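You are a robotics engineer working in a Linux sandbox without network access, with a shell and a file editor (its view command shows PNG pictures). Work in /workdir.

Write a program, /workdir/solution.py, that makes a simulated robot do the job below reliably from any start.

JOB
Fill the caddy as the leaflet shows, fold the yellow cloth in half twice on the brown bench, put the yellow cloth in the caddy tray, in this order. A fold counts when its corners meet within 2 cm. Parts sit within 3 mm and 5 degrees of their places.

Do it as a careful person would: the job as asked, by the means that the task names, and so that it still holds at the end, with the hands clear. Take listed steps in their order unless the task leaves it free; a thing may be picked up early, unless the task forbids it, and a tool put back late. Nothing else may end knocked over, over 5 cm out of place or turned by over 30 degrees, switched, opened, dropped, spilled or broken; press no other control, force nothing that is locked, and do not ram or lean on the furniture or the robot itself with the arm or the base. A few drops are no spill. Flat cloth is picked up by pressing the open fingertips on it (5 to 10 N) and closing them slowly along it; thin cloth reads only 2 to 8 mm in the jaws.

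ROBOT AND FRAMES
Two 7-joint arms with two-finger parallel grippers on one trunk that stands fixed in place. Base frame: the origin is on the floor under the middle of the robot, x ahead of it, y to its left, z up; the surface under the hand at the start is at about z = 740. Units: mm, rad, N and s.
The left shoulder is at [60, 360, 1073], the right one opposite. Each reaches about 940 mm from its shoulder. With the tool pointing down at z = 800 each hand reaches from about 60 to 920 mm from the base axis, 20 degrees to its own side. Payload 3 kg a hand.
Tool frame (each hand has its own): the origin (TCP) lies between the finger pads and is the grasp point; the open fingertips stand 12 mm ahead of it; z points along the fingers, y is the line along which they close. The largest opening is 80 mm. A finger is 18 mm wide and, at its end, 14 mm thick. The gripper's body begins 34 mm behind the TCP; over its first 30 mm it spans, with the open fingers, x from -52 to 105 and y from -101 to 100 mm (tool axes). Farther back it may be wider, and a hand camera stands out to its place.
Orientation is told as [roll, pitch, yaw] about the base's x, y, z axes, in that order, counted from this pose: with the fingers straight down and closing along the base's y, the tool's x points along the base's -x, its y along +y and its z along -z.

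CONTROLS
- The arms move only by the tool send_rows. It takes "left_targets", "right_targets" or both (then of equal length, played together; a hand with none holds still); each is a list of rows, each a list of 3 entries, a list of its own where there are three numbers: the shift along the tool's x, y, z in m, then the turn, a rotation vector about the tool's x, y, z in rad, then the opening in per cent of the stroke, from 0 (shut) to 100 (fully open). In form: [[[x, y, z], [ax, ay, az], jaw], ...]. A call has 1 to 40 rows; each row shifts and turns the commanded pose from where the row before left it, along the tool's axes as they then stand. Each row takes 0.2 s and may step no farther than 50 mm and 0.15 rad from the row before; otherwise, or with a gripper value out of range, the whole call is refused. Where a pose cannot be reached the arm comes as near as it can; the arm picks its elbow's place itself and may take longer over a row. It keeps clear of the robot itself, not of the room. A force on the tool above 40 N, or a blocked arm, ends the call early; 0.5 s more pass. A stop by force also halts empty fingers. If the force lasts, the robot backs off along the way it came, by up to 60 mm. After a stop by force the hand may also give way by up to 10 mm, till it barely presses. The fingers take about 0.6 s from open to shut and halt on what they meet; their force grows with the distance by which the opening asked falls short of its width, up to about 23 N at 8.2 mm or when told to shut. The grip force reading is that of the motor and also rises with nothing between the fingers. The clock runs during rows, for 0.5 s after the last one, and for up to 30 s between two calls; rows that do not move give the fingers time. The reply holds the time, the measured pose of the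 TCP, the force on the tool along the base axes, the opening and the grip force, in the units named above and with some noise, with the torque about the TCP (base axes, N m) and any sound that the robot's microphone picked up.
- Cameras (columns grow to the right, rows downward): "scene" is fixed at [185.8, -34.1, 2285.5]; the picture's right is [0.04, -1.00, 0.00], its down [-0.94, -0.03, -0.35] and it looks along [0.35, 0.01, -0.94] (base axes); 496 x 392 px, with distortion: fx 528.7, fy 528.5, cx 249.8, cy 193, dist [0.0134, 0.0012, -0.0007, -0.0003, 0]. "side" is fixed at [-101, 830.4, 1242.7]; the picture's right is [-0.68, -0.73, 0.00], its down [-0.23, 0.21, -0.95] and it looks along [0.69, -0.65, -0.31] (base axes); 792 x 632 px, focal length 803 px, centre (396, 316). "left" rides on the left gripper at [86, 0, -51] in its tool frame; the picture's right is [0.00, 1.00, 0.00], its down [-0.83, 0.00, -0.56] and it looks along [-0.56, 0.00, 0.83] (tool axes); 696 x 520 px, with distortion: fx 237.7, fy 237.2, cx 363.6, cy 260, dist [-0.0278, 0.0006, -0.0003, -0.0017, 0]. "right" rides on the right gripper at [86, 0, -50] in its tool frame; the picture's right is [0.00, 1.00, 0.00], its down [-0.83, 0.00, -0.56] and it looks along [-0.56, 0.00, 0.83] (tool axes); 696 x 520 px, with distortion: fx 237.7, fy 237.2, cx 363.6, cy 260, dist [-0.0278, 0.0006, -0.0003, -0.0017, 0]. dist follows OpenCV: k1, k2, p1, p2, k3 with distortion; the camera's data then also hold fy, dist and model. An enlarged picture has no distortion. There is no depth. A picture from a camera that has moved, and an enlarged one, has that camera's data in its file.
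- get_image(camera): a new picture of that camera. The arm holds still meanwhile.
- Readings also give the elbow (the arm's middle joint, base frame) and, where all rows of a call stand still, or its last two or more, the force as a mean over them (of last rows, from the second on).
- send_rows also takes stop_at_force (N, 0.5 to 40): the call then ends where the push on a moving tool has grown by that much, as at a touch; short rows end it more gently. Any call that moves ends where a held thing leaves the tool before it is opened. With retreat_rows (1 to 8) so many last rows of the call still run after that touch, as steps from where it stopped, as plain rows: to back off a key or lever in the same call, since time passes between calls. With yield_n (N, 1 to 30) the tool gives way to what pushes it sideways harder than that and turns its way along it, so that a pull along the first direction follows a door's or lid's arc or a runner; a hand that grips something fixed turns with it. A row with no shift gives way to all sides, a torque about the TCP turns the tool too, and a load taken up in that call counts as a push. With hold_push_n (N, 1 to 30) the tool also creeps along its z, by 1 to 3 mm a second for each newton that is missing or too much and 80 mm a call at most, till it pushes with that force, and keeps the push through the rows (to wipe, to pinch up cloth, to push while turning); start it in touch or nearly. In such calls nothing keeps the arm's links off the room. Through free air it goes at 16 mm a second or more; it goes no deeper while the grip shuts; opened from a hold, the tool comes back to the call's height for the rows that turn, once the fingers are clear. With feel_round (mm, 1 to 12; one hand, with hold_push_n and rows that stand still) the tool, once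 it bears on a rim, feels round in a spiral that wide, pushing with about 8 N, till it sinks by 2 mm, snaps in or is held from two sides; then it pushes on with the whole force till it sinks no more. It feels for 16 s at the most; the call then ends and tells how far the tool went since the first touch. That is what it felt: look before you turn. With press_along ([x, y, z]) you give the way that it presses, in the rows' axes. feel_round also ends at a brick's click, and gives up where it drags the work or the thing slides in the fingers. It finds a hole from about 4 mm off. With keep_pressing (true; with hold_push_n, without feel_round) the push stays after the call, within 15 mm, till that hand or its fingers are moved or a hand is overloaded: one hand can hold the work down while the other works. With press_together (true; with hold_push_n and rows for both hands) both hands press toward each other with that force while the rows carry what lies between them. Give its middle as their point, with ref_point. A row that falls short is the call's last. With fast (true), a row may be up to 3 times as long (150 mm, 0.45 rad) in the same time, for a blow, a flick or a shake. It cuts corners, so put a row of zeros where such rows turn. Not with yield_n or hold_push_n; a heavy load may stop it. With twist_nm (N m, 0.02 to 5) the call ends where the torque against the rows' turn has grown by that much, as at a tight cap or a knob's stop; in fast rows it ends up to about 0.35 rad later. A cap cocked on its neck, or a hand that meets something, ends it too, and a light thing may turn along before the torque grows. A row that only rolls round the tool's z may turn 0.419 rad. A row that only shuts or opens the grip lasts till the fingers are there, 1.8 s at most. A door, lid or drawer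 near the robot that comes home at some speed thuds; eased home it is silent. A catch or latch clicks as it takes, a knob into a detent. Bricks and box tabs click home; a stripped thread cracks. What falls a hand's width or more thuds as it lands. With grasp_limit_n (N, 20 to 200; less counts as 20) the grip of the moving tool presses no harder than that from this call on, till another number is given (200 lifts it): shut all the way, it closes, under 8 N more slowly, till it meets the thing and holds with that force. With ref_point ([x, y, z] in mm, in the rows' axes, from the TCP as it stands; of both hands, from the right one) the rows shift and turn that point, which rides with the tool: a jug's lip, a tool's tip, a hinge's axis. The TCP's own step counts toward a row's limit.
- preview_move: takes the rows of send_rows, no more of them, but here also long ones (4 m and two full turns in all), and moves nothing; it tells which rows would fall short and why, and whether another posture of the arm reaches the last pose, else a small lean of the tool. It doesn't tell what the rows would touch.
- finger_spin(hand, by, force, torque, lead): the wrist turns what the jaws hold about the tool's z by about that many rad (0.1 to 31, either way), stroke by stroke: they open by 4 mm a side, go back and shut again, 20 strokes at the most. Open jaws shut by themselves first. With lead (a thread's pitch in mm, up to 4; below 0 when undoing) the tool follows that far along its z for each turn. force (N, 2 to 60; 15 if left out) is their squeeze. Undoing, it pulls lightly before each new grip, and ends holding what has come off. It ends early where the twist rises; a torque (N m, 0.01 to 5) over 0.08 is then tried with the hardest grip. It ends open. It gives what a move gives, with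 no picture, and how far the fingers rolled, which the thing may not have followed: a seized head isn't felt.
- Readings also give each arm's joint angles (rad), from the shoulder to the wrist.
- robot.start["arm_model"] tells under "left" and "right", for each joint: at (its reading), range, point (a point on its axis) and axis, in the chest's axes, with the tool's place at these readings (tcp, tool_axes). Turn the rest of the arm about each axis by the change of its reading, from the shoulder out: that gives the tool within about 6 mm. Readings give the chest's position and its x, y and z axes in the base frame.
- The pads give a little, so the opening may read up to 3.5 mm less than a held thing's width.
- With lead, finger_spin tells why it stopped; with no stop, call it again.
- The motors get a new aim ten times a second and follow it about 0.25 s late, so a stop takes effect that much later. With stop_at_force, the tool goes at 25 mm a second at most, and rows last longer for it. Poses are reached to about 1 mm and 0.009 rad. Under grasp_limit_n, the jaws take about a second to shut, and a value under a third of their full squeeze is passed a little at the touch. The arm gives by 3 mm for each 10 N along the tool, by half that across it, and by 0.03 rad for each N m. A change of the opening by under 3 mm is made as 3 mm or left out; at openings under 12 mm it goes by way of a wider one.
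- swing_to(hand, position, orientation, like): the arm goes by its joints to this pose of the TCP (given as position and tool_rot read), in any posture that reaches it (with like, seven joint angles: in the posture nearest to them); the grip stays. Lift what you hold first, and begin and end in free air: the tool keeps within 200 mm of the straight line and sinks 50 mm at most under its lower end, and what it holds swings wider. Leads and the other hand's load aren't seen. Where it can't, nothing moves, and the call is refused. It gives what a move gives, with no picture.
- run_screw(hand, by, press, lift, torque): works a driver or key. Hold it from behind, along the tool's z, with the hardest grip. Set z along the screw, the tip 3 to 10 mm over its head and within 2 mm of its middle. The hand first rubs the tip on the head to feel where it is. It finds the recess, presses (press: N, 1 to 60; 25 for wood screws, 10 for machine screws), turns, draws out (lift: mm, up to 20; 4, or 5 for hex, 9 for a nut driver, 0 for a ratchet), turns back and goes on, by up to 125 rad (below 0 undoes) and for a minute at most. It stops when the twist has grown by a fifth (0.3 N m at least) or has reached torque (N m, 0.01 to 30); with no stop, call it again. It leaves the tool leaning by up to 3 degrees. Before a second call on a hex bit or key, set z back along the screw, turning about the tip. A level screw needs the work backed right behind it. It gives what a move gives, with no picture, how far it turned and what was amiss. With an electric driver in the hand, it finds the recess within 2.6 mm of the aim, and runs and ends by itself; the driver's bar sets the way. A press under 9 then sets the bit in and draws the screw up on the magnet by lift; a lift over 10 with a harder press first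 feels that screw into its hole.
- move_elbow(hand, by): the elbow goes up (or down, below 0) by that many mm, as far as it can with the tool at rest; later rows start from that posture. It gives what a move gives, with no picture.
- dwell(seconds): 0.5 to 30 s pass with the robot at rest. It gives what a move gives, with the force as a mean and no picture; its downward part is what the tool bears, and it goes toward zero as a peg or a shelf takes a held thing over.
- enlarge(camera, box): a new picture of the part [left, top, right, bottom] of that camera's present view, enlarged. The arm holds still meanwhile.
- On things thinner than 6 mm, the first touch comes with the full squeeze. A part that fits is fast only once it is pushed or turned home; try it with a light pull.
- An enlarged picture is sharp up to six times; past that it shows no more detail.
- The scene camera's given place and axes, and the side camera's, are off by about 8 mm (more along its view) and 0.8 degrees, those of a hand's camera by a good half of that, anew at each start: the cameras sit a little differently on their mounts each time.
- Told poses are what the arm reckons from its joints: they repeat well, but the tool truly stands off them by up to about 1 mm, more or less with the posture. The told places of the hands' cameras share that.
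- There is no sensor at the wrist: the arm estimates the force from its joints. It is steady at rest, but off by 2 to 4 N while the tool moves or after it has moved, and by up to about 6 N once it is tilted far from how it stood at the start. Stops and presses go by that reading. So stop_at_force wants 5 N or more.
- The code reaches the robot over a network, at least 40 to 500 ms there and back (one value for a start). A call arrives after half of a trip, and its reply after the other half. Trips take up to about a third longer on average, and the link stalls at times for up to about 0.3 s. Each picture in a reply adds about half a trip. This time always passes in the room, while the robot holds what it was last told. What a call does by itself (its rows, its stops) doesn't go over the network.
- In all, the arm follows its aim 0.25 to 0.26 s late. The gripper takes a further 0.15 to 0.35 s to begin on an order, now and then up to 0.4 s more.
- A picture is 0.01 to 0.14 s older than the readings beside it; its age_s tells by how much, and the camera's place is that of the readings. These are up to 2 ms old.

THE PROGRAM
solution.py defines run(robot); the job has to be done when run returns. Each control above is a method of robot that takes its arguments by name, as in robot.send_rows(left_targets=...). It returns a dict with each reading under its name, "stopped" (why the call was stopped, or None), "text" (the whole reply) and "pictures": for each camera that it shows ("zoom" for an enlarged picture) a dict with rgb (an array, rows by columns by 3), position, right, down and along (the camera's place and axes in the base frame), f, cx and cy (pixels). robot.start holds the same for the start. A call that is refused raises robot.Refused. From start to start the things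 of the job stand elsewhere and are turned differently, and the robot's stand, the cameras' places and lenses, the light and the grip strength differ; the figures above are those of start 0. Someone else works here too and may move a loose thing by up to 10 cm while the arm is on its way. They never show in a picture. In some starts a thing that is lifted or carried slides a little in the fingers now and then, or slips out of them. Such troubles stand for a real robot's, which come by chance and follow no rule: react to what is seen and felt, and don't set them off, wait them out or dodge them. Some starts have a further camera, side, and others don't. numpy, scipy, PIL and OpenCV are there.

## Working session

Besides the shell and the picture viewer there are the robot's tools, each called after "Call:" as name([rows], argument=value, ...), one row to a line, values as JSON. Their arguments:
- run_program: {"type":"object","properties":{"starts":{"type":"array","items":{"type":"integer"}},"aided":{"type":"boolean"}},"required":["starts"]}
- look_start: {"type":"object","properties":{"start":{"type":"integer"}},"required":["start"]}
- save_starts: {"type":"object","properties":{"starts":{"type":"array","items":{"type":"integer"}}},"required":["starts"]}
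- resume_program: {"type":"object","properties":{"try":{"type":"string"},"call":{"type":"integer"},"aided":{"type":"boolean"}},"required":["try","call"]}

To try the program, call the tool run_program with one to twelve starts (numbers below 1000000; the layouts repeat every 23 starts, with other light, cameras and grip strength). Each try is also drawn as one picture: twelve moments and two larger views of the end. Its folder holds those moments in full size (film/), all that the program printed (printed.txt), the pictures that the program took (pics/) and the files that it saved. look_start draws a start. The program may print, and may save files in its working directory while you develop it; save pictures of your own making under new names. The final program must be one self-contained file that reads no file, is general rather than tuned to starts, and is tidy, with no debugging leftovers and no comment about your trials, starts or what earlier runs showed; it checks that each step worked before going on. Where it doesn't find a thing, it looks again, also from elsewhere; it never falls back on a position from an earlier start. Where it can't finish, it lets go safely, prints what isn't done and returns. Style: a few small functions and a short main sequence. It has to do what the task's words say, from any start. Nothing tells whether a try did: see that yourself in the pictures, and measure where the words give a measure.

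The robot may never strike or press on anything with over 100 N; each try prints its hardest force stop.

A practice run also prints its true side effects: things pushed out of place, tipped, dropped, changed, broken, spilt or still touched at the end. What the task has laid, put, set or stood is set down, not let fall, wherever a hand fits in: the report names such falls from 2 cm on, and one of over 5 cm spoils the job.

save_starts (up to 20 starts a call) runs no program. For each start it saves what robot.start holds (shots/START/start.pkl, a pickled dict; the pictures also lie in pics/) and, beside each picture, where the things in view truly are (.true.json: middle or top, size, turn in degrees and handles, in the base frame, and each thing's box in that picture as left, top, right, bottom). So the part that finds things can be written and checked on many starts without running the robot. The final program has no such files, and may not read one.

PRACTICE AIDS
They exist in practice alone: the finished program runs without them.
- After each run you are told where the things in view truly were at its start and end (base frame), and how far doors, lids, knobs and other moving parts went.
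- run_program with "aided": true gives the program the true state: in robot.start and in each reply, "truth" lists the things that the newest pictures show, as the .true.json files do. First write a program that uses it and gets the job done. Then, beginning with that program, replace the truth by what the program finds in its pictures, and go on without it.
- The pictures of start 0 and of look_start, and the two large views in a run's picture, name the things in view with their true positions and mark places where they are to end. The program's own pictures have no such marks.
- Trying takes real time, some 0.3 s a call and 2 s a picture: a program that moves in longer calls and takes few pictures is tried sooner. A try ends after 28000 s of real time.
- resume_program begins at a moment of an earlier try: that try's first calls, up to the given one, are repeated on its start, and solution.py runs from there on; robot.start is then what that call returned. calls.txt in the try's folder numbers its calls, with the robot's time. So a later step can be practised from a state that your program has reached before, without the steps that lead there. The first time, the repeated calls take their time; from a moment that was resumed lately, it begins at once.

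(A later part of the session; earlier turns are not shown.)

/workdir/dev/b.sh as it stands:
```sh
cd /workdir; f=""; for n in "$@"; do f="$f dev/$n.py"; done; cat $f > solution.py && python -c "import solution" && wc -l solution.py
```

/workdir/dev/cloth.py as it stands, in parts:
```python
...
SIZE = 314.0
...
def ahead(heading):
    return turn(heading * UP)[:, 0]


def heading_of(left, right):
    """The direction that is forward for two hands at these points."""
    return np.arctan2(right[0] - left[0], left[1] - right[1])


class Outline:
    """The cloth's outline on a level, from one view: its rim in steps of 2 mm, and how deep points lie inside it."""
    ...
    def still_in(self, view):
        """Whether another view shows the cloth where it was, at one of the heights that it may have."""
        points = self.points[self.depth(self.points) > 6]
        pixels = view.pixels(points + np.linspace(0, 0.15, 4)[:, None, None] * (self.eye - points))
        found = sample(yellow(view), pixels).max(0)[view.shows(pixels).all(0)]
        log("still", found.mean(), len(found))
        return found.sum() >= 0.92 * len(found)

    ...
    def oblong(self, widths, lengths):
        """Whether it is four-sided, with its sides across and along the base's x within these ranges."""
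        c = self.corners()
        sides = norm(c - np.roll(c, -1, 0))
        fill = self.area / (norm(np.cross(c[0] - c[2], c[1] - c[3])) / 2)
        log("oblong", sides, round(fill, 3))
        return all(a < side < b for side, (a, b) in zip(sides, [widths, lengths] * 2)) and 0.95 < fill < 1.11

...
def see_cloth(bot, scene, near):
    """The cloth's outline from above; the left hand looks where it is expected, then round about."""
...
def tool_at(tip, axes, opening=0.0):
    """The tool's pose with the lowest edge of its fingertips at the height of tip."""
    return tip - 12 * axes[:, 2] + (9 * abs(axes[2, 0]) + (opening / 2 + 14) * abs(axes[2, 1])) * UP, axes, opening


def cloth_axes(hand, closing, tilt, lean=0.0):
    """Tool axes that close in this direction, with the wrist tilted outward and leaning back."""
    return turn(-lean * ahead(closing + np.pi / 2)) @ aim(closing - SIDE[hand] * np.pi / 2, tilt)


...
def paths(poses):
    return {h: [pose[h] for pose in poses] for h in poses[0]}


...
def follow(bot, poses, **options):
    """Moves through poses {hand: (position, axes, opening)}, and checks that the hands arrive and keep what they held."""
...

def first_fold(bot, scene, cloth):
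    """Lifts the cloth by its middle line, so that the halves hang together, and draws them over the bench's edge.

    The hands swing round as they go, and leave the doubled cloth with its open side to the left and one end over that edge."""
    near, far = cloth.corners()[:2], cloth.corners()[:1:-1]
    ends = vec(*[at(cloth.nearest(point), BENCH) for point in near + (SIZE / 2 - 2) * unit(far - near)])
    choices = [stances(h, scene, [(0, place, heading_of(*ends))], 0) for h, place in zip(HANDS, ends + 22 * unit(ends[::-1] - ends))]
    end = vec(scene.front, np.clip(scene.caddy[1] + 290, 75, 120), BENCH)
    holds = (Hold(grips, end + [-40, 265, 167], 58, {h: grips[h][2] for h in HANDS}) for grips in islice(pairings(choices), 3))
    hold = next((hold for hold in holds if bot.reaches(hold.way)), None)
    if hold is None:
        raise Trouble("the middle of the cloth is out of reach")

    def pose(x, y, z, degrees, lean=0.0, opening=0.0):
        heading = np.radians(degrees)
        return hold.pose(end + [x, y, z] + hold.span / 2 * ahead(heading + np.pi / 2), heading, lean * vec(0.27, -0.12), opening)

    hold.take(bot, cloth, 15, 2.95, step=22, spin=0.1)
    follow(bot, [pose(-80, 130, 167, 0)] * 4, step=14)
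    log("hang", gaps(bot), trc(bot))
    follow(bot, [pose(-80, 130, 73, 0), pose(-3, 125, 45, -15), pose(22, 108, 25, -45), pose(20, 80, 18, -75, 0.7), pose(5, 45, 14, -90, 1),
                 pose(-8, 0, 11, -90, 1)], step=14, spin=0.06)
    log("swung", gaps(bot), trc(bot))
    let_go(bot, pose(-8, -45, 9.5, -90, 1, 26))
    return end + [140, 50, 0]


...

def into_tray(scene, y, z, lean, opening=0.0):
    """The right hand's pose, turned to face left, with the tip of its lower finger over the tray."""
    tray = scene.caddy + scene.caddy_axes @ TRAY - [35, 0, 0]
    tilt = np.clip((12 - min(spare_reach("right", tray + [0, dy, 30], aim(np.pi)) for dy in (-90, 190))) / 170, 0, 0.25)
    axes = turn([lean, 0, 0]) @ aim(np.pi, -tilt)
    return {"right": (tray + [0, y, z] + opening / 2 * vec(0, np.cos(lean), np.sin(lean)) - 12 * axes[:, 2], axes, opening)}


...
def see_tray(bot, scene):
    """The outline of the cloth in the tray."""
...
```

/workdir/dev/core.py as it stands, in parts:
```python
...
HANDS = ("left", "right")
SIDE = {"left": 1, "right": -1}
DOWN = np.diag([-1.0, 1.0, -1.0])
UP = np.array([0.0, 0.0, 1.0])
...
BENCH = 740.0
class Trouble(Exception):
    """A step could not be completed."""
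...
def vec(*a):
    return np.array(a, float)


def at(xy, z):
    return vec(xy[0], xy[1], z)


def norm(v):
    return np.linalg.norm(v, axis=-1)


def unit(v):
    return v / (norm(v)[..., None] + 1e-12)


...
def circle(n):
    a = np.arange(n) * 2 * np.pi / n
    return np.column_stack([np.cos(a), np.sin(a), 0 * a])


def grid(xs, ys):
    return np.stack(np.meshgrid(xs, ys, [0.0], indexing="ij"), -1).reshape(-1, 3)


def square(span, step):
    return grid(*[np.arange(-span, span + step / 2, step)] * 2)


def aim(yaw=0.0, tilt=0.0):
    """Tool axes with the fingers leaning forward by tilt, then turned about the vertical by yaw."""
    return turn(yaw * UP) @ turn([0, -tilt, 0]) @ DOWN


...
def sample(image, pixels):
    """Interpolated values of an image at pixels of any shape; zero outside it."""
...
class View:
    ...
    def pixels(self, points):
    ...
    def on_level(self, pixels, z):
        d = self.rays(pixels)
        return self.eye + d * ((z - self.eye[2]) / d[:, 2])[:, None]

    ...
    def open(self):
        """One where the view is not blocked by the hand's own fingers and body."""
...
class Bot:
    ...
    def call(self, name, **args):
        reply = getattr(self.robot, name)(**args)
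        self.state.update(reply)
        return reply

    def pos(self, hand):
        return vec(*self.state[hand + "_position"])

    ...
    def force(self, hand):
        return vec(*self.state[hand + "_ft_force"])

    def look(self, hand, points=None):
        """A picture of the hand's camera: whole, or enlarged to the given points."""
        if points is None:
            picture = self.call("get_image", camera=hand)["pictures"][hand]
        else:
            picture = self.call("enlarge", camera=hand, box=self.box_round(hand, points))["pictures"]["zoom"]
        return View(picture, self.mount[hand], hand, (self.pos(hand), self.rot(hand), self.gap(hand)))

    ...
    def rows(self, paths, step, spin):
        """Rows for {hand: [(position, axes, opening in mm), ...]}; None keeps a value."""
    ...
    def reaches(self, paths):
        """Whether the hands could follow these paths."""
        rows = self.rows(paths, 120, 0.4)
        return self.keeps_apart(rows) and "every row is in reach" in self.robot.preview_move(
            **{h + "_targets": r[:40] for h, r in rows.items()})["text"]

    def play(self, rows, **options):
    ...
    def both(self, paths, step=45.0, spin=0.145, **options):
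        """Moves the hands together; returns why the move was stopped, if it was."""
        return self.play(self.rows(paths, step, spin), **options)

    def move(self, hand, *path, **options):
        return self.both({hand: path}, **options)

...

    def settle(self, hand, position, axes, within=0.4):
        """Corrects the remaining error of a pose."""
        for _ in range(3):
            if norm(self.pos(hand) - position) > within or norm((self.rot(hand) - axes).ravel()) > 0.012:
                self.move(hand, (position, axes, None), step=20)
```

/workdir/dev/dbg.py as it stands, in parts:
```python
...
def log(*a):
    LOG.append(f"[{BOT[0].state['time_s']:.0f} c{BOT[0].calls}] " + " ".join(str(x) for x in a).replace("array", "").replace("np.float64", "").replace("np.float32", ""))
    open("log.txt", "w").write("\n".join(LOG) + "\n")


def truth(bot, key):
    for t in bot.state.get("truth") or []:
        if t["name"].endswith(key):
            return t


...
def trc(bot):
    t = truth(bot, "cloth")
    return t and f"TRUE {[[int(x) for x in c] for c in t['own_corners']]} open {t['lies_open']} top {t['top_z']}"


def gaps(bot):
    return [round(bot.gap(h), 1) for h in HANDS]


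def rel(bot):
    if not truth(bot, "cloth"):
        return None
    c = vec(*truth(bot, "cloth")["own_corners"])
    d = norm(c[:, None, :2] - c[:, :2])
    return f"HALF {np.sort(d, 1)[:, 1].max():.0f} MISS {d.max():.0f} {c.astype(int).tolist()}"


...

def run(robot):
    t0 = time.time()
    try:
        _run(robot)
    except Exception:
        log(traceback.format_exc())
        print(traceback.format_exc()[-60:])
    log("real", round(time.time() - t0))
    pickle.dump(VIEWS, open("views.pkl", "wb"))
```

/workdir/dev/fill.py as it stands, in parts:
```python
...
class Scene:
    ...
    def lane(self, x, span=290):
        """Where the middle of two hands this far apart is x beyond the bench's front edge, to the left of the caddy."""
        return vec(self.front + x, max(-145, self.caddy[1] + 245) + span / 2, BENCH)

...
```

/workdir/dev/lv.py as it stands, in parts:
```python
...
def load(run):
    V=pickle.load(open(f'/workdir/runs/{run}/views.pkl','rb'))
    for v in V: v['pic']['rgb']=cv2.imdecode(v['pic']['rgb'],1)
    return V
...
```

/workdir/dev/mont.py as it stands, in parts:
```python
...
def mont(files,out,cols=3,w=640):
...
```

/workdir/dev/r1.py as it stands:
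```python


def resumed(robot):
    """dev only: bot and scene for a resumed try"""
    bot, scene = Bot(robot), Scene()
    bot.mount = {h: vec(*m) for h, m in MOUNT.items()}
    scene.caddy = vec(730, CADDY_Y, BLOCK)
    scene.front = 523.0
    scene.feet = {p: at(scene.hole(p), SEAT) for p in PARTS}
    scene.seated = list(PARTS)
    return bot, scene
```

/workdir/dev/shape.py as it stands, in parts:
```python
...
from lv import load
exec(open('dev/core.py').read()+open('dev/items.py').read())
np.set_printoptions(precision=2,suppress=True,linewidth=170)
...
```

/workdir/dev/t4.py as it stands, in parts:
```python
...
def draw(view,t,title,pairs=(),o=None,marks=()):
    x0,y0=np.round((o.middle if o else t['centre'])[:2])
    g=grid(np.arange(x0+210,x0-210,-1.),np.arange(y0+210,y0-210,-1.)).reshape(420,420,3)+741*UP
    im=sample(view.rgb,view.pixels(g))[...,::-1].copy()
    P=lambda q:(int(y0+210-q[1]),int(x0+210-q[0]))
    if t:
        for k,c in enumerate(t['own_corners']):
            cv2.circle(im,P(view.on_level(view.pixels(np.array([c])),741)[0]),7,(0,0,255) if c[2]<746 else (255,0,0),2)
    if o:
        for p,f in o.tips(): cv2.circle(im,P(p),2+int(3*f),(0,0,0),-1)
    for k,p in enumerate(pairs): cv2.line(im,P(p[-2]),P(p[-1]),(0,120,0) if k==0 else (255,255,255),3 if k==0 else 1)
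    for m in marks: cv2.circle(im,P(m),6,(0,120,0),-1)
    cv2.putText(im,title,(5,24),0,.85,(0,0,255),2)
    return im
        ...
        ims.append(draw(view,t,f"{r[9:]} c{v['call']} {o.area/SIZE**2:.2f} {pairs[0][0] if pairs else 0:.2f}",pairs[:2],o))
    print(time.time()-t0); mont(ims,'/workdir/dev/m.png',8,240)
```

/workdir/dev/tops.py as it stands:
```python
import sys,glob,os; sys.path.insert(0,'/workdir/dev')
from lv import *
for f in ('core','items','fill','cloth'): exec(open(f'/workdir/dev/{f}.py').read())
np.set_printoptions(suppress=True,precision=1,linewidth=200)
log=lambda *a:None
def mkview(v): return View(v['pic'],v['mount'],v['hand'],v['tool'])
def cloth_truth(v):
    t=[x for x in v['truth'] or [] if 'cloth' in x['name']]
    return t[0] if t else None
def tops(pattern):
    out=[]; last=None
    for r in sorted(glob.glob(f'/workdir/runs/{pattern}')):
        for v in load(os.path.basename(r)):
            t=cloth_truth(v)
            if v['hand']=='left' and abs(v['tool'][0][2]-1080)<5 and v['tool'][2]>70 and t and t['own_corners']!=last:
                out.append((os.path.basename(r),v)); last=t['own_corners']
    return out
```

```bash
cd /workdir
cp dev/cloth.py dev/cloth_060.py; python - <<'EOF'
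s=open('dev/cloth.py').read()
a=s.index('def first_fold('); b=s.index('def into_tray')
s=s[:a]+'''OVERHANG = 22.0
ELBOW_OUT = [-0.3, 0.7, 0.6, 2.4, -2.4, 0.7, 1.0]


def slide(bot, cloth, place, heading, goal, new_heading):
    """Presses the left hand's open fingertips on the cloth, and slides and turns it."""
    def pose(point, yaw, height=16):
        return {"left": tool_at(at(point, BENCH + height), aim(yaw), 80)}

    follow(bot, [pose(place, heading, 150)] * 2)
    if not cloth.still_in(bot.look("left")):
        raise Trouble("the cloth has been moved")
    follow(bot, [pose(place, heading)] * 2, step=30)
    rest = [[[0, 0, 0], [0, 0, 0], 100]]
    way = [pose(at((max(place[0], goal[0]), place[1]), 0), heading), pose(goal, new_heading)]
    bot.play({"left": 8 * rest + bot.rows(paths(way), 12, 0.09)["left"] + 2 * rest}, hold_push_n=20)
    bot.both(paths([pose(goal, new_heading, 120)]))
    log("slid", trc(bot))
    return goal


def turn_round(bot, scene, cloth):
    """Turns the doubled cloth by a right angle, so that its open side is on the left."""
    heading = heading_of(*cloth.corners()[:2])
    return slide(bot, cloth, cloth.middle, heading, scene.lane(180), heading - np.pi / 2)


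def overhangs(scene, cloth):
    return scene.front - cloth.corners()[:2, 0]


def slide_out(bot, scene, cloth):
    """Slides the cloth till its near edge overhangs the bench's front."""
    left, right = cloth.corners()[:2]
    heading, width = heading_of(left, right), norm(left - right)
    goal = scene.lane(50 - OVERHANG, width - 20)
    return slide(bot, cloth, (left + right) / 2 + 50 * ahead(heading), heading, goal, 0.0) + [70, 0, 0]


def clipping(points, height, lean, opening=0.0):
    """Poses of hands that lean back, with the tips of their lower fingers this high over the points {hand: point}."""
    close = len(points) > 1 and norm(np.subtract(*points.values())) < 150
    axes = {h: cloth_axes(h, 0, 0.15 * close, lean) for h in points}
    shift = opening / 2 * vec(np.cos(lean), 0, np.sin(lean))
    return {h: (at(point, BENCH + height) + shift - 12 * axes[h][:, 2], axes[h], opening) for h, point in points.items()}


def shifted(points, x, outward=0.0):
    return {h: point + [x, SIDE[h] * outward, 0] for h, point in points.items()}


def clip(bot, cloth, points, leans):
    """Takes an edge that overhangs the bench by its faces, hand by hand: the lower finger lifts it, the upper one closes on it.

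    Returns the lean, out of those given, that the arms allow."""
    for hand, (position, axes, _) in list(clipping(shifted(points, -60, 60), 150, 0.55, 64).items())[::-1]:
        bot.swing(hand, position, axes, ELBOW_OUT)
        log("swung", hand, vec(*bot.state[hand + "_joint angles"]), bot.state[hand + "_elbow"])
    if not cloth.still_in(bot.look("right")):
        raise Trouble("the cloth has been moved")
    ways = {lean: [clipping(shifted(points, x), -30, lean, 64) for x in (-55, -6)] for lean in leans}
    lean = next((lean for lean in leans if bot.reaches(paths(ways[lean]))), None)
    if lean is None:
        raise Trouble("the edge of the cloth is out of reach")
    follow(bot, ways[lean][:1] * 2)
    follow(bot, ways[lean][1:] * 2, step=15)
    for hand in points:
        follow(bot, [{hand: clipping(points, 3, lean, 54)[hand]}] * 2, step=10)
        follow(bot, [{hand: clipping(points, 3, lean, opening)[hand]} for opening in (44, 34, 24, 15, 7, 0, 0, 0)])
        log("posture", hand, vec(*bot.state[hand + "_joint angles"]), bot.state[hand + "_elbow"])
    log("clipped", lean, gaps(bot), trc(bot))
    return lean


def unclip(bot, points, height, lean):
    follow(bot, [clipping(points, height, lean, 28)] * 4)
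    follow(bot, [clipping(shifted(points, -50), height - 4, lean, 28)], step=10)
    follow(bot, [clipping(shifted(points, -60, 80), 150, 0.4, 28)])


def fold(bot, scene, cloth):
    """Lifts the cloth by its overhanging end, draws the other end onto the bench, and lays the first back on it."""
    corners = cloth.corners()
    layers = 1 + (norm(corners[0] - corners[1]) < 0.75 * SIZE)
    inset, along = vec((0, -16, 0), (0, 16 * layers, 0)), unit(corners[[3, 2]] - corners[:2])
    depth = (scene.front - 5 - corners[:2, :1]) / along[:, :1]
    clips = dict(zip(HANDS, corners[:2] + depth * along + inset))
    half = (clips["left"] - clips["right"])[1] / 2
    line = shifted(dict.fromkeys(HANDS, scene.lane(0, 2 * half + 10)), 0, half)
    log("depth", depth.ravel())
    lean = clip(bot, cloth, clips, (0.7, 0.6, 0.5))
    if min(map(bot.gap, HANDS)) < 1.2 * layers:
        unclip(bot, clips, 3, lean)
        raise Trouble("a layer was left out")
    follow(bot, [clipping(clips, 40, lean), clipping(shifted(clips, -20), 200, 0.4), clipping(shifted(line, -70), 290, 0.3)]
           + [clipping(shifted(line, -70), 200, 0.3)] * 3, step=20, spin=0.1)
    log("hang", gaps(bot), trc(bot))
    follow(bot, [clipping(shifted(line, x), z, 0.4) for x, z in ((160, 90), (280, 50))], step=18)
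    follow(bot, [clipping(shifted(line, 185), 135, 0.3)] * 2, step=14)
    under = vec(*[Outline(bot.look(h), line[h], reach=115).corners()[k] for k, h in enumerate(HANDS)])
    log("apex", under[:, :2].round().tolist(), gaps(bot), trc(bot))
    goal = under + inset + (depth + 19) * [1, 0, 0]
    if norm(goal - vec(*shifted(line, 60).values())).max() > 55:
        goal = vec(*shifted(line, 60).values())
    goal = dict(zip(HANDS, goal.mean(0) + half * unit(goal - goal[::-1])))
    follow(bot, [clipping(shifted(goal, 70), 90, 0.5), clipping(shifted(goal, 20), 45, lean)] + [clipping(goal, 18, lean)] * 2, step=12, spin=0.08)
    log("laid", gaps(bot), trc(bot))
    unclip(bot, goal, 18, lean)
    return sum(line.values()) / 2 + [100, 0, 0]


def clip_point(cloth):
    """Where the near edge of the twice folded cloth is taken: beside its open corner."""
    left, right = cloth.corners()[:2]
    return left + 45 * unit(right - left)


'''+s[b:]
open('dev/cloth.py','w').write(s)
s=open('dev/core.py').read()
s=s.replace('''    def settle(self''','''    def swing(self, hand, position, axes, like):
        """Goes to a pose in the arm's posture nearest to the given joint angles."""
        angles = Rotation.from_matrix(axes @ DOWN).as_euler("xyz")
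        try:
            self.call("swing_to", hand=hand, position=position.tolist(), orientation=angles.tolist(), like=like)
        except self.robot.Refused as refusal:
            log("REFUSED", refusal)
            self.move(hand, (position, axes, None))

    def settle(self''')
open('dev/core.py','w').write(s)
open('dev/c18.py','w').write('''

def run(robot):
    bot, scene = resumed(robot)
    near = scene.lane(160)
    for step in (slide_out, fold, turn_round, slide_out, fold, slide_out, stow):
        cloth = see_cloth(bot, scene, near)
        cloth.oblong((0, 1), (0, 1))
        log("STATE", step.__name__, overhangs(scene, cloth), rel(bot))
        near = step(bot, scene, cloth)
    see_tray(bot, scene).oblong((0, 1), (0, 1))
''')
EOF
cat > dev/sh.sh <<'EOF'
# short log: sh dev/sh.sh RUN [grep pattern]
grep -v "^    \|^  File" /workdir/runs/$1/log.txt | grep -e "${2:-.}" | sed -e 's/ open [0-9].*//' -e 's/^\[\([0-9]*\) c/[\1 /' -e 's/\], \[/|/g' -e 's/, / /g' -e 's/  */ /g' | cut -c1-${3:-170}
EOF
sh dev/b.sh core items fill cloth r1 m0 c18 dbg
```

```text
1603 solution.py
```

Call:
resume_program(try="runs/013_start1", call=71, aided=true)

```text
start 1: the program ran to its end; ended at 338 s after 98 calls; force stops 0; side effects: ck oil on the floor; ck brush on the floor; ck pen on the floor; ck filler on the floor; ck graphite on the floor; picture: runs/061_start1/film.png
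truly, at the start (base frame, mm): door oil bottle middle [587.0, 335.0, 790.0], turned 36.0 degrees; round wax brush middle [849.0, 415.0, 800.0], turned -83.0 degrees; touch-up pen middle [739.0, 313.0, 796.0], turned -101.0 degrees; small wax tin middle [785.0, 642.0, 761.0], turned 128.0 degrees; filler stick middle [945.0, 463.0, 779.0], turned -108.0 degrees; lock graphite puffer middle [665.0, 331.0, 788.0], turned -121.0 degrees; yellow cloth middle [746.0, 227.0, 760.0], its own corners [[691.0, 232.0, 741.0], [744.0, 120.0, 741.0], [753.0, 212.0, 796.0], [802.0, 356.0, 741.0]], 25% lying open; brown bench top [871.0, 150.0, 740.0], turned -90.0 degrees; caddy tray top [790.0, -170.0, 748.0], turned -90.0 degrees; plywood caddy middle [730.0, -170.0, 762.0], turned -90.0 degrees
truly, at the end (base frame, mm): door oil bottle middle [292.0, 572.0, 20.0], turned 84.0 degrees; round wax brush middle [481.0, 565.0, 11.0], turned -88.0 degrees; small wax tin middle [785.0, 642.0, 761.0], turned 128.0 degrees; lock graphite puffer middle [-143.0, 1057.0, 12.0], turned -58.0 degrees; yellow cloth middle [779.0, -165.0, 756.0], its own corners [[712.0, -238.0, 755.0], [727.0, -244.0, 759.0], [711.0, -237.0, 749.0], [720.0, -251.0, 749.0]], 25% lying open; brown bench top [871.0, 150.0, 740.0], turned -90.0 degrees; caddy tray top [790.0, -170.0, 748.0], turned -90.0 degrees; plywood caddy middle [730.0, -170.0, 762.0], turned -90.0 degrees
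```

```bash
cd /workdir; sh dev/sh.sh 061_start1 | grep -v "SEEN\|still"
```

```text
[145 6] oblong [321.71 267.54 314.88 276.31] 1.012
[145 6] STATE slide_out [-28.13 -46.06] HALF 234 MISS 390 [[798 14 747|568 0 754|551 313 741|785 324 745]]
[155 11] slid TRUE [[725 59 747|495 72 740|510 382 738|746 367 745]]
[157 14] oblong [309.81 269.4 309.88 277.17] 1.007
[157 14] STATE fold [12.34 27.35] HALF 236 MISS 388 [[725 59 747|495 72 740|510 382 738|746 367 745]]
[157 14] depth [ 7.36 22.4 ]
[161 15] swung right [-0.31 0.49 1.13 2.26 -1.45 0.77 0.29] [252.8 -342.9 1336.0]
[166 16] swung left [-1.69 0.14 1.36 2.48 -2.67 -0.13 0.74] [132.8 429.1 1383.9]
[173 21] posture left [-1.25 0.87 0.92 2.5 -2.78 0.6 0.47] [209.2 599.1 1239.2]
[176 23] posture right [ 0.13 0.95 0.78 1.94 -1.97 0.96 0.64] [342.0 -265.1 1207.9]
[176 23] clipped 0.7 [2.0 2.5] TRUE [[725 59 747|500 76 768|508 378 756|741 371 745]]
[182 24] hang [2.0 2.0] TRUE [[457 49 651|446 67 964|450 370 955|460 364 636]]
[191 28] apex [[514.0 355.0|541.0 41.0]] [2.0 2.0] TRUE [[540 41 741|701 66 903|704 370 890|516 354 741]]
[196 29] laid [2.0 2.0] TRUE [[539 41 741|565 46 779|532 346 771|517 354 741]]
[210 36] oblong [314.06 158.75 329.78 158.55] 1.02
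[210 36] STATE turn_round [ 5.37 -16.88] HALF 14 MISS 318 [[539 41 742|553 38 745|523 346 743|517 354 741]]
[223 41] slid TRUE [[541 282 742|538 267 747|847 309 743|854 315 741]]
[226 44] oblong [156.92 323.23 158.54 315.81] 1.026
[226 44] STATE slide_out [-18.98 -31.39] HALF 15 MISS 320 [[541 282 742|538 267 747|847 309 743|854 315 741]]
[236 49] slid TRUE [[503 221 736|496 203 742|808 227 743|816 233 741]]
[238 52] oblong [152.88 320.07 158.94 315.17] 1.038
[238 52] STATE fold [19.33 16.45] HALF 19 MISS 321 [[503 221 736|496 203 742|808 227 743|816 233 741]]
[238 52] depth [14.34 11.46]
[243 53] swung right [-0.2 0.46 1.05 2.23 -1.41 0.75 0.29] [248.0 -326.1 1338.2]
[246 54] swung left [-0.08 -0.05 0.11 2.65 -1.87 0.01 0.33] [125.0 356.1 1393.1]
[254 59] posture left [-0.23 0.54 0.47 2.4 -2.84 0.51 1.28] [289.0 374.9 1305.1]
[258 61] posture right [ 0.14 0.93 0.72 1.94 -2.09 0.79 0.72] [340.0 -267.0 1212.9]
[258 61] clipped 0.7 [4.2 3.6] TRUE [[506 218 762|503 200 770|801 224 743|807 230 741]]
[264 62] hang [2.8 2.8] TRUE [[447 198 957|446 180 964|467 201 651|458 199 641]]
[272 66] apex [[545.0 192.0|549.0 42.0]] [2.8 2.8] TRUE [[702 198 896|701 180 903|557 197 741|545 190 741]]
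[276 67] laid [2.8 2.8] TRUE [[564 190 774|560 173 780|557 198 741|545 190 741]]
[290 74] oblong [154.08 156.47 152.62 165.41] 1.073
[290 74] STATE slide_out [-23. -31.16] HALF 15 MISS 24 [[553 193 749|547 176 753|557 198 741|545 191 741]]
[300 79] slid TRUE [[512 217 749|505 200 752|517 221 741|504 214 741]]
[302 82] oblong [155.32 154.69 152.87 163.97] 1.074
[302 82] STATE stow [18.45 17.94] HALF 14 MISS 24 [[512 217 749|505 200 752|517 221 741|504 214 741]]
[310 84] swung right [-0.24 1.04 1.38 2.04 -1.72 1.29 0.28] [351.9 -348.1 1220.0]
[317 89] posture right [ 0.15 1.26 1. 1.73 -2.16 1.28 0.53] [360.2 -242.9 1126.1]
[317 89] clipped 0.8 [79.5 5.3] TRUE [[508 217 750|508 201 767|512 220 744|502 213 754]]
[323 90] hang [79.5 4.5] TRUE [[712 27 959|731 34 967|710 20 946|718 15 963]]
[330 91] laid [79.5 5.0] TRUE [[712 -216 781|734 -207 792|708 -224 768|718 -231 782]]
[338 95] TRAY HALF 10 MISS 17 [[712 -238 755|727 -244 759|711 -237 749|720 -251 749]]
[338 95] oblong [146.54 142.46 139.84 156.74] 1.108
[338 95] real 421
```

```bash
cd /workdir/dev; cat > t8.py <<'EOF'
# rectified close-ups of the cloth's corners: run:call ...
from t4 import *
ims=[]
for a in sys.argv[1:]:
    run,cs=a.split(':'); V={v['call']:v for v in load(run)}
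    for c in cs.split(','):
        v=V[int(c)]; view=mkview(v); t=cloth_truth(v); C=np.array(t['own_corners'],float); done=[]
        for k in C:
            if any(norm(k-d)<60 for d in done): continue
            done.append(k); x0,y0=k[:2]
            g=grid(np.arange(x0+45,x0-45,-.25),np.arange(y0+45,y0-45,-.25)).reshape(360,360,3)+744*UP
            im=sample(view.rgb,view.pixels(g))[...,::-1].astype(float); m=np.median(im[...,1][im[...,0]<0.6*im[...,1]])
            im=np.clip((im-m)*2.5+150,0,255).astype(np.uint8)
            for q in C:
                p=view.on_level(view.pixels(q[None]),744)[0]; cv2.circle(im,(int((y0+45-p[1])*4),int((x0+45-p[0])*4)),3,(255,0,0),1)
            cv2.putText(im,f"{run[:3]}_{run[9:]} c{c}",(5,20),0,.6,(255,255,255),2); ims.append(im)
mont(ims,'/workdir/dev/m.png',5,360)
EOF
python t8.py 061_start1:36,52,74,82 060_start26:222,242 060_start36:200,220 060_start30:205
```

```text
(no output)
```

View /workdir/dev/m.png

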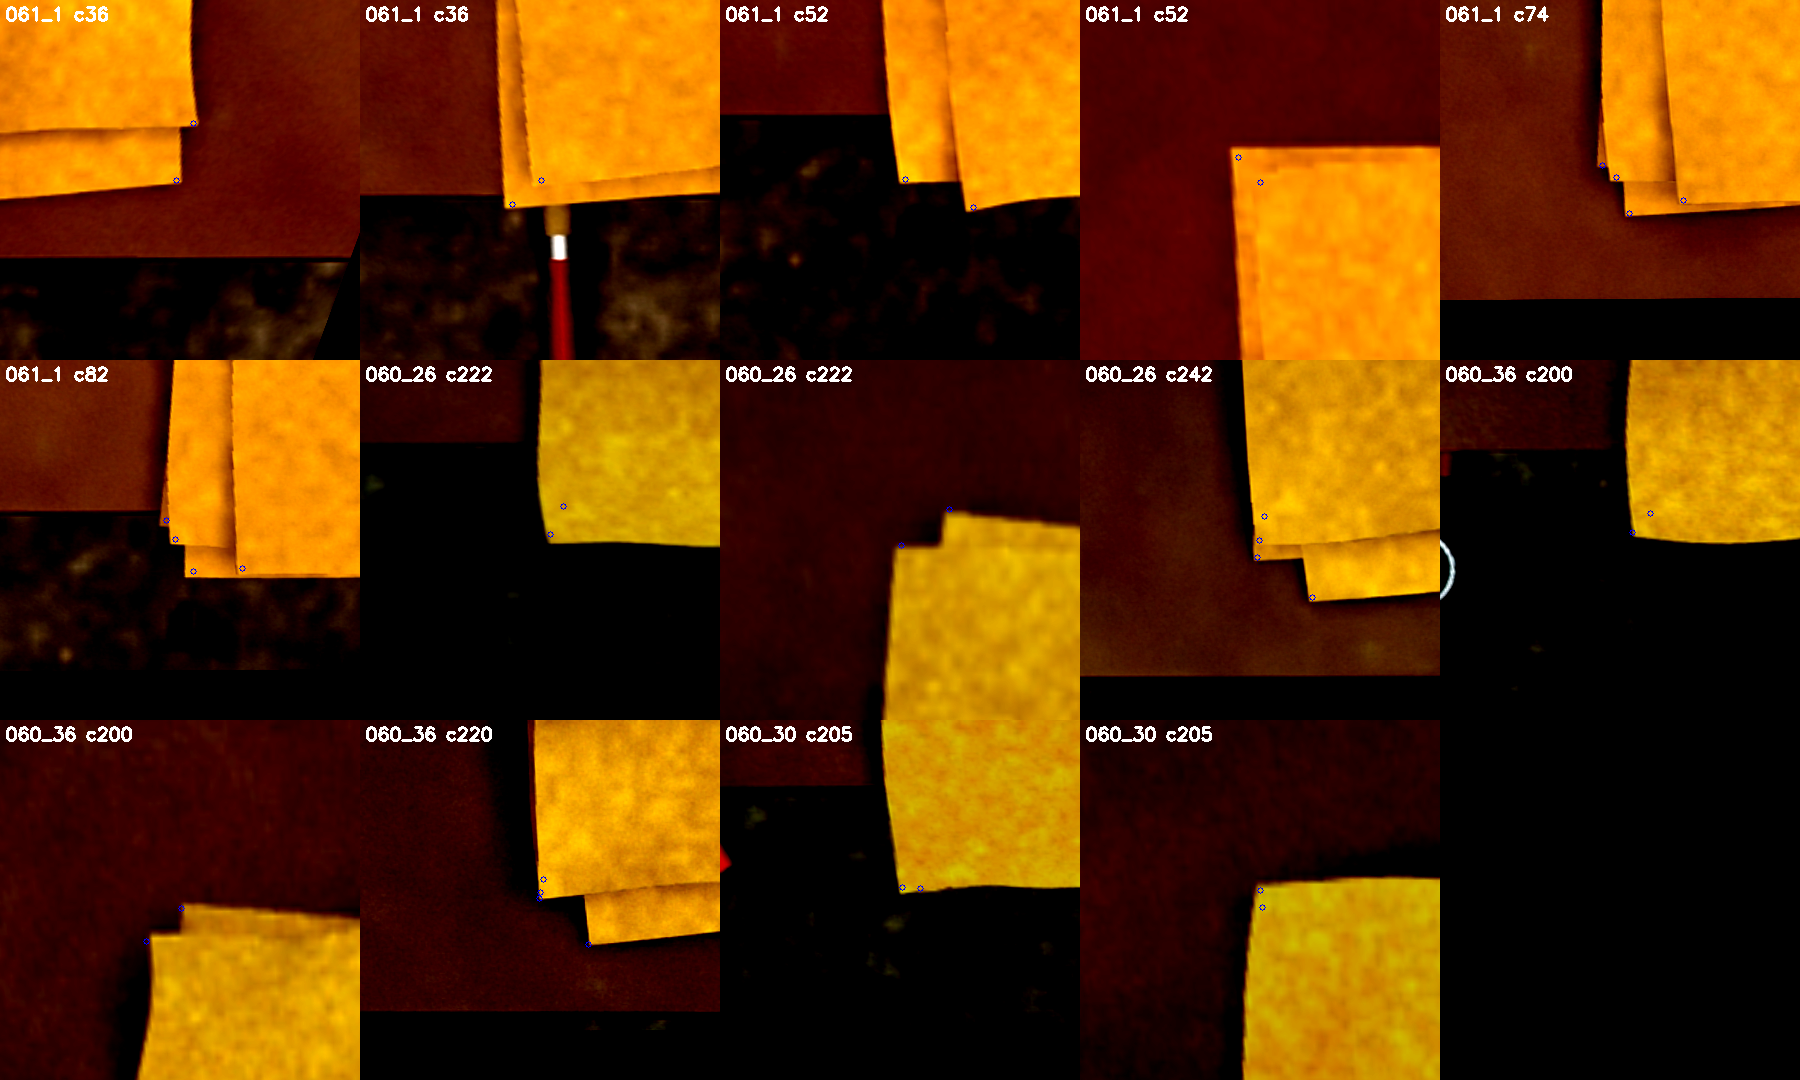

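```bash
cd /workdir
grep -n "enlarge\|get_image" runs/061_start1/calls.txt | sed -n '1,200p' | awk -F: '$1>95 && $1<112' | cut -c1-100
cat > dev/c19.py <<'EOF'


def true_offsets(bot):
    c = corners_true(bot)
    out = {}
    for h, pair in zip(HANDS, (np.argsort(-c[:, 1])[:2], np.argsort(-c[:, 1])[2:])):
        top, bottom = (c[k] for k in sorted(pair, key=lambda k: k not in TOPS))
        out[h] = at(top, BENCH), at(bottom - top, 0)
    return out


def corners_true(bot):
    return vec(*truth(bot, "cloth")["own_corners"])


TOPS = (1, 2)


def nudge(bot, offsets, push, shifts=None):
    places = {h: offsets[h][0] + [25, -SIDE[h] * 20, 0] for h in HANDS}
    pose = lambda z, t=0: {h: tool_at(places[h] + z * UP + t * (shifts or {h: offsets[h][1] for h in HANDS})[h], cloth_axes(h, 0, 0), 0) for h in HANDS}
    follow(bot, [pose(60)] * 2)
    follow(bot, [pose(11)] * 2)
    rest = [[[0, 0, 0], [0, 0, 0], 0]]
    rows = bot.rows(paths([pose(11, 1)]), 2.5, 0.1)
    bot.play({h: 5 * rest + rows[h] + 2 * rest for h in HANDS}, hold_push_n=push)
    log("pressed", push, [bot.pos(h).round(1) for h in HANDS], [bot.force(h).round(1) for h in HANDS], trc(bot))
    bot.both(paths([pose(60, 1)] * 2), step=20)
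    for h in HANDS:
        bot.look(h, offsets[h][0] + square(40, 40))
    log("nudged", {h: o[1][:2] for h, o in true_offsets(bot).items()}, trc(bot))


def run(robot):
    bot, scene = resumed(robot)
    bot.look("left")
    offsets = true_offsets(bot)
    log("start", {h: o[1][:2] for h, o in offsets.items()}, trc(bot))
    follow(bot, [{h: tool_at(offsets[h][0] + [25, -SIDE[h] * 20, 150], cloth_axes(h, 0, 0), 0) for h in HANDS}] * 2)
    nudge(bot, offsets, 7)
    nudge(bot, true_offsets(bot), 7)
    nudge(bot, true_offsets(bot), 7, {"left": vec(10, 0, 0), "right": vec(0, 10, 0)})
    nudge(bot, true_offsets(bot), 4)
    nudge(bot, true_offsets(bot), 11, {"left": vec(-10, 8, 0), "right": vec(-10, -8, 0)})
    nudge(bot, true_offsets(bot), 7)
EOF
sed -i 's/scene.front = 523.0/scene.front = 520.0/' dev/r1.py; sh dev/b.sh core items fill cloth r1 m0 c19 dbg
```

```text
99:99 190.7 s get_image
100:100 190.9 s get_image
107:107 209.6 s get_image
108:108 209.9 s enlarge
110:110 211.8 s get_image
1637 solution.py
```

Call:
resume_program(try="runs/061_start1", call=107, aided=true)

```text
start 1: the program ran to its end; ended at 258 s after 39 calls; force stops 0; side effects: ck oil on the floor; ck brush on the floor; ck pen on the floor; ck filler on the floor; ck graphite on the floor; picture: runs/062_start1/film.png
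truly, at the start (base frame, mm): door oil bottle middle [587.0, 335.0, 790.0], turned 36.0 degrees; round wax brush middle [849.0, 415.0, 800.0], turned -83.0 degrees; touch-up pen middle [739.0, 313.0, 796.0], turned -101.0 degrees; small wax tin middle [785.0, 642.0, 761.0], turned 128.0 degrees; filler stick middle [945.0, 463.0, 779.0], turned -108.0 degrees; lock graphite puffer middle [665.0, 331.0, 788.0], turned -121.0 degrees; yellow cloth middle [746.0, 227.0, 760.0], its own corners [[691.0, 232.0, 741.0], [744.0, 120.0, 741.0], [753.0, 212.0, 796.0], [802.0, 356.0, 741.0]], 25% lying open; brown bench top [871.0, 150.0, 740.0], turned -90.0 degrees; caddy tray top [790.0, -170.0, 748.0], turned -90.0 degrees; plywood caddy middle [730.0, -170.0, 762.0], turned -90.0 degrees
truly, at the end (base frame, mm): door oil bottle middle [292.0, 572.0, 20.0], turned 84.0 degrees; round wax brush middle [481.0, 565.0, 11.0], turned -88.0 degrees; small wax tin middle [785.0, 642.0, 761.0], turned 128.0 degrees; lock graphite puffer middle [-143.0, 1057.0, 12.0], turned -58.0 degrees; yellow cloth middle [572.0, 216.0, 741.0], its own corners [[502.0, 72.0, 706.0], [493.0, 64.0, 739.0], [508.0, 376.0, 742.0], [506.0, 383.0, 739.0]], 51% lying open; brown bench top [871.0, 150.0, 740.0], turned -90.0 degrees; caddy tray top [790.0, -170.0, 748.0], turned -90.0 degrees; plywood caddy middle [730.0, -170.0, 762.0], turned -90.0 degrees
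```

```bash
cd /workdir; sh dev/sh.sh 062_start1 . 220
```

```text
[210 2] start {'left': ([-6. 8.]) 'right': ([-14. 3.])} TRUE [[539 41 742|553 38 745|523 346 743|517 354 741]]
[220 6] pressed 7 [([543.1 333.2 754.6]) ([564.9 60.7 754.5])] [([ 2.3 -2.6 6.7]) ([2.7 1.3 6.2])] TRUE [[526 43 741|541 39 747|517 352 742|512 360 740]]
[222 9] nudged {'left': ([-5. 7.]) 'right': ([-16. 5.])} TRUE [[525 44 742|541 39 747|517 353 743|512 360 741]]
[228 12] pressed 7 [([537.3 338.9 754.7]) ([551.4 64. 754.7])] [([ 1.1 -1.9 7.8]) ([1.5 0. 6.9])] TRUE [[511 49 741|526 45 747|512 359 742|507 366 740]]
[230 15] nudged {'left': ([-5. 8.]) 'right': ([-15. 5.])} TRUE [[510 50 741|525 45 747|512 359 742|507 367 740]]
[235 18] pressed 7 [([547.5 339.1 754.8]) ([550.2 75.5 754.6])] [([-1.3 0.2 6.3]) ([-0.5 -3.2 7.3])] TRUE [[510 61 741|525 56 747|523 359 742|518 366 741]]
[237 21] nudged {'left': ([-4. 8.]) 'right': ([-15. 6.])} TRUE [[508 59 742|523 53 747|522 361 743|518 369 741]]
[242 24] pressed 4 [([543.4 348.5 754.7]) ([533.5 79.4 754.3])] [([-0.1 -2.6 5.5]) ([ 1. -0.9 5.9])] TRUE [[496 65 732|509 59 747|519 369 742|515 376 741]]
[244 27] nudged {'left': ([-4. 7.]) 'right': ([-14. 6.])} TRUE [[495 65 732|509 59 747|520 370 743|516 377 741]]
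[250 30] pressed 11 [([537.4 355.2 754.6]) ([525.9 74.2 754.4])] [([ 2.8 -5.4 10.5]) ([3.1 5.4 9.9])] TRUE [[490 63 733|501 55 747|512 374 741|509 382 740]]
[251 33] nudged {'left': ([-2. 7.]) 'right': ([-6. 9.])} TRUE [[493 63 722|499 54 745|509 370 742|507 377 740]]
[256 36] pressed 7 [([533.7 355.4 754.5]) ([519.3 82.6 754.2])] [([-0.5 -3. 8.7]) ([ 1.8 -1.7 6.4])] TRUE [[486 72 723|493 63 743|508 375 742|506 382 740]]
[258 39] nudged {'left': ([-2. 7.]) 'right': ([9. 8.])} TRUE [[502 72 706|493 64 739|508 376 742|506 383 739]]
[258 39] real 107
```

```bash
cd /workdir
grep -h "SHORT" runs/060_start{24,36,44}/log.txt | sed -e 's/  */ /g' | cut -c1-400 | sed -n '1p;3p;4p;7p'; grep -h "laid {" runs/060_start{24,36}/log.txt | cut -c1-70 | head -8; grep -h -B3 "did not take" runs/060_start*/log.txt | grep "shut\|pinched" | cut -c1-32 | tr '\n' ' '; cd dev; python t6.py '060_start24,060_start41,060_start26,060_start36,060_start30' 13
```

```text
[435 c163] SHORT {'left': (([765.1, 331.5, 767.1]), ([765.59, 333.43, 766.59])), 'right': (([747.9, 110.5, 770.1]), ([765.53, 110.37, 765.09]))} ['(row 23: the arm is stretched; short by 18.0 mm and 0.017 rad)']
[109 c58] SHORT {'left': (([744.7, 313.9, 774.4]), ([766.81, 314.89, 766.59])), 'right': (([734.1, 126.4, 776.1]), ([766.75, 126.9 , 765.09]))} ['(row 22: the arm is stretched; short by 11.0 mm and 0.017 rad)']
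[212 c90] SHORT {'left': (([767.1, 334. , 766.6]), ([766.81, 332.34, 766.59])), 'right': (([749.8, 110.2, 771.5]), ([766.75, 109.46, 765.09]))} ['(row 22: the arm is stretched; short by 19.0 mm and 0.017 rad)']
[329 c139] SHORT {'left': (([ 588.3, 215.5, 1068.3]), ([ 590.13, 227.81, 1068.85])), 'right': (([ 588., 21., 1070.]), ([ 590.13, 11.99, 1068.85]))} []
[108 c52] laid {'left': (0.2), 'right': 0.0} [2.9, 4.4] TRUE [[646, 12
[152 c69] laid {'left': (0.2), 'right': 0.0} [3.4, 2.5] TRUE [[750, 76
[208 c85] laid {'left': (0.2), 'right': 0.0} [2.7, 2.5] TRUE [[518, 78
[343 c130] laid {'left': (0.2), 'right': 0.0} [2.7, 4.4] TRUE [[698, 4
[390 c146] laid {'left': (0.2), 'right': 0.0} [2.5, 4.0] TRUE [[766, 7
[514 c189] laid {'left': (0.2), 'right': 0.0} [2.7, 2.7] TRUE [[794, 3
[665 c234] laid {'left': (0.2), 'right': 0.0} [2.3, 2.5] TRUE [[565, 2
[743 c261] laid {'left': (0.2), 'right': 0.0} [3.6, 2.5] TRUE [[754, 3
[290 c112] shut [2.5, 0.0] [292 c113] pinched [2.5, 0.0] TR [615 c217] shut [0.0, 2.5] [616 c218] pinched [0.0, 2.5] TR [104 c52] shut [0.0, 80.0] [105 c53] pinched [0.0, 80.0] TR [314 c131] shut [0.0, 3.2] [316 c132] pinched [0.0, 3.2] TR [543 c206] shut [2.5, 6.8] [544 c207] pinched [2.5, 0.0] TR [605 c228] shut [5.0, 7.6] [606 c229] pinched [4.7, 0.0] TR [388 c149] shut [7.2, 7.8] [390 c150] pinched [2.6, 0.0] TR [414 c164] shut [2.6, 0.0] [415 c165] pinched [2.6, 0.0] TR [538 c208] shut [8.0, 7.7] [540 c209] pinched [2.2, 0.0] TR [189 c79] shut [6.6, 6.3] [191 c80] pinched [0.0, 4.8] TRU 
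```

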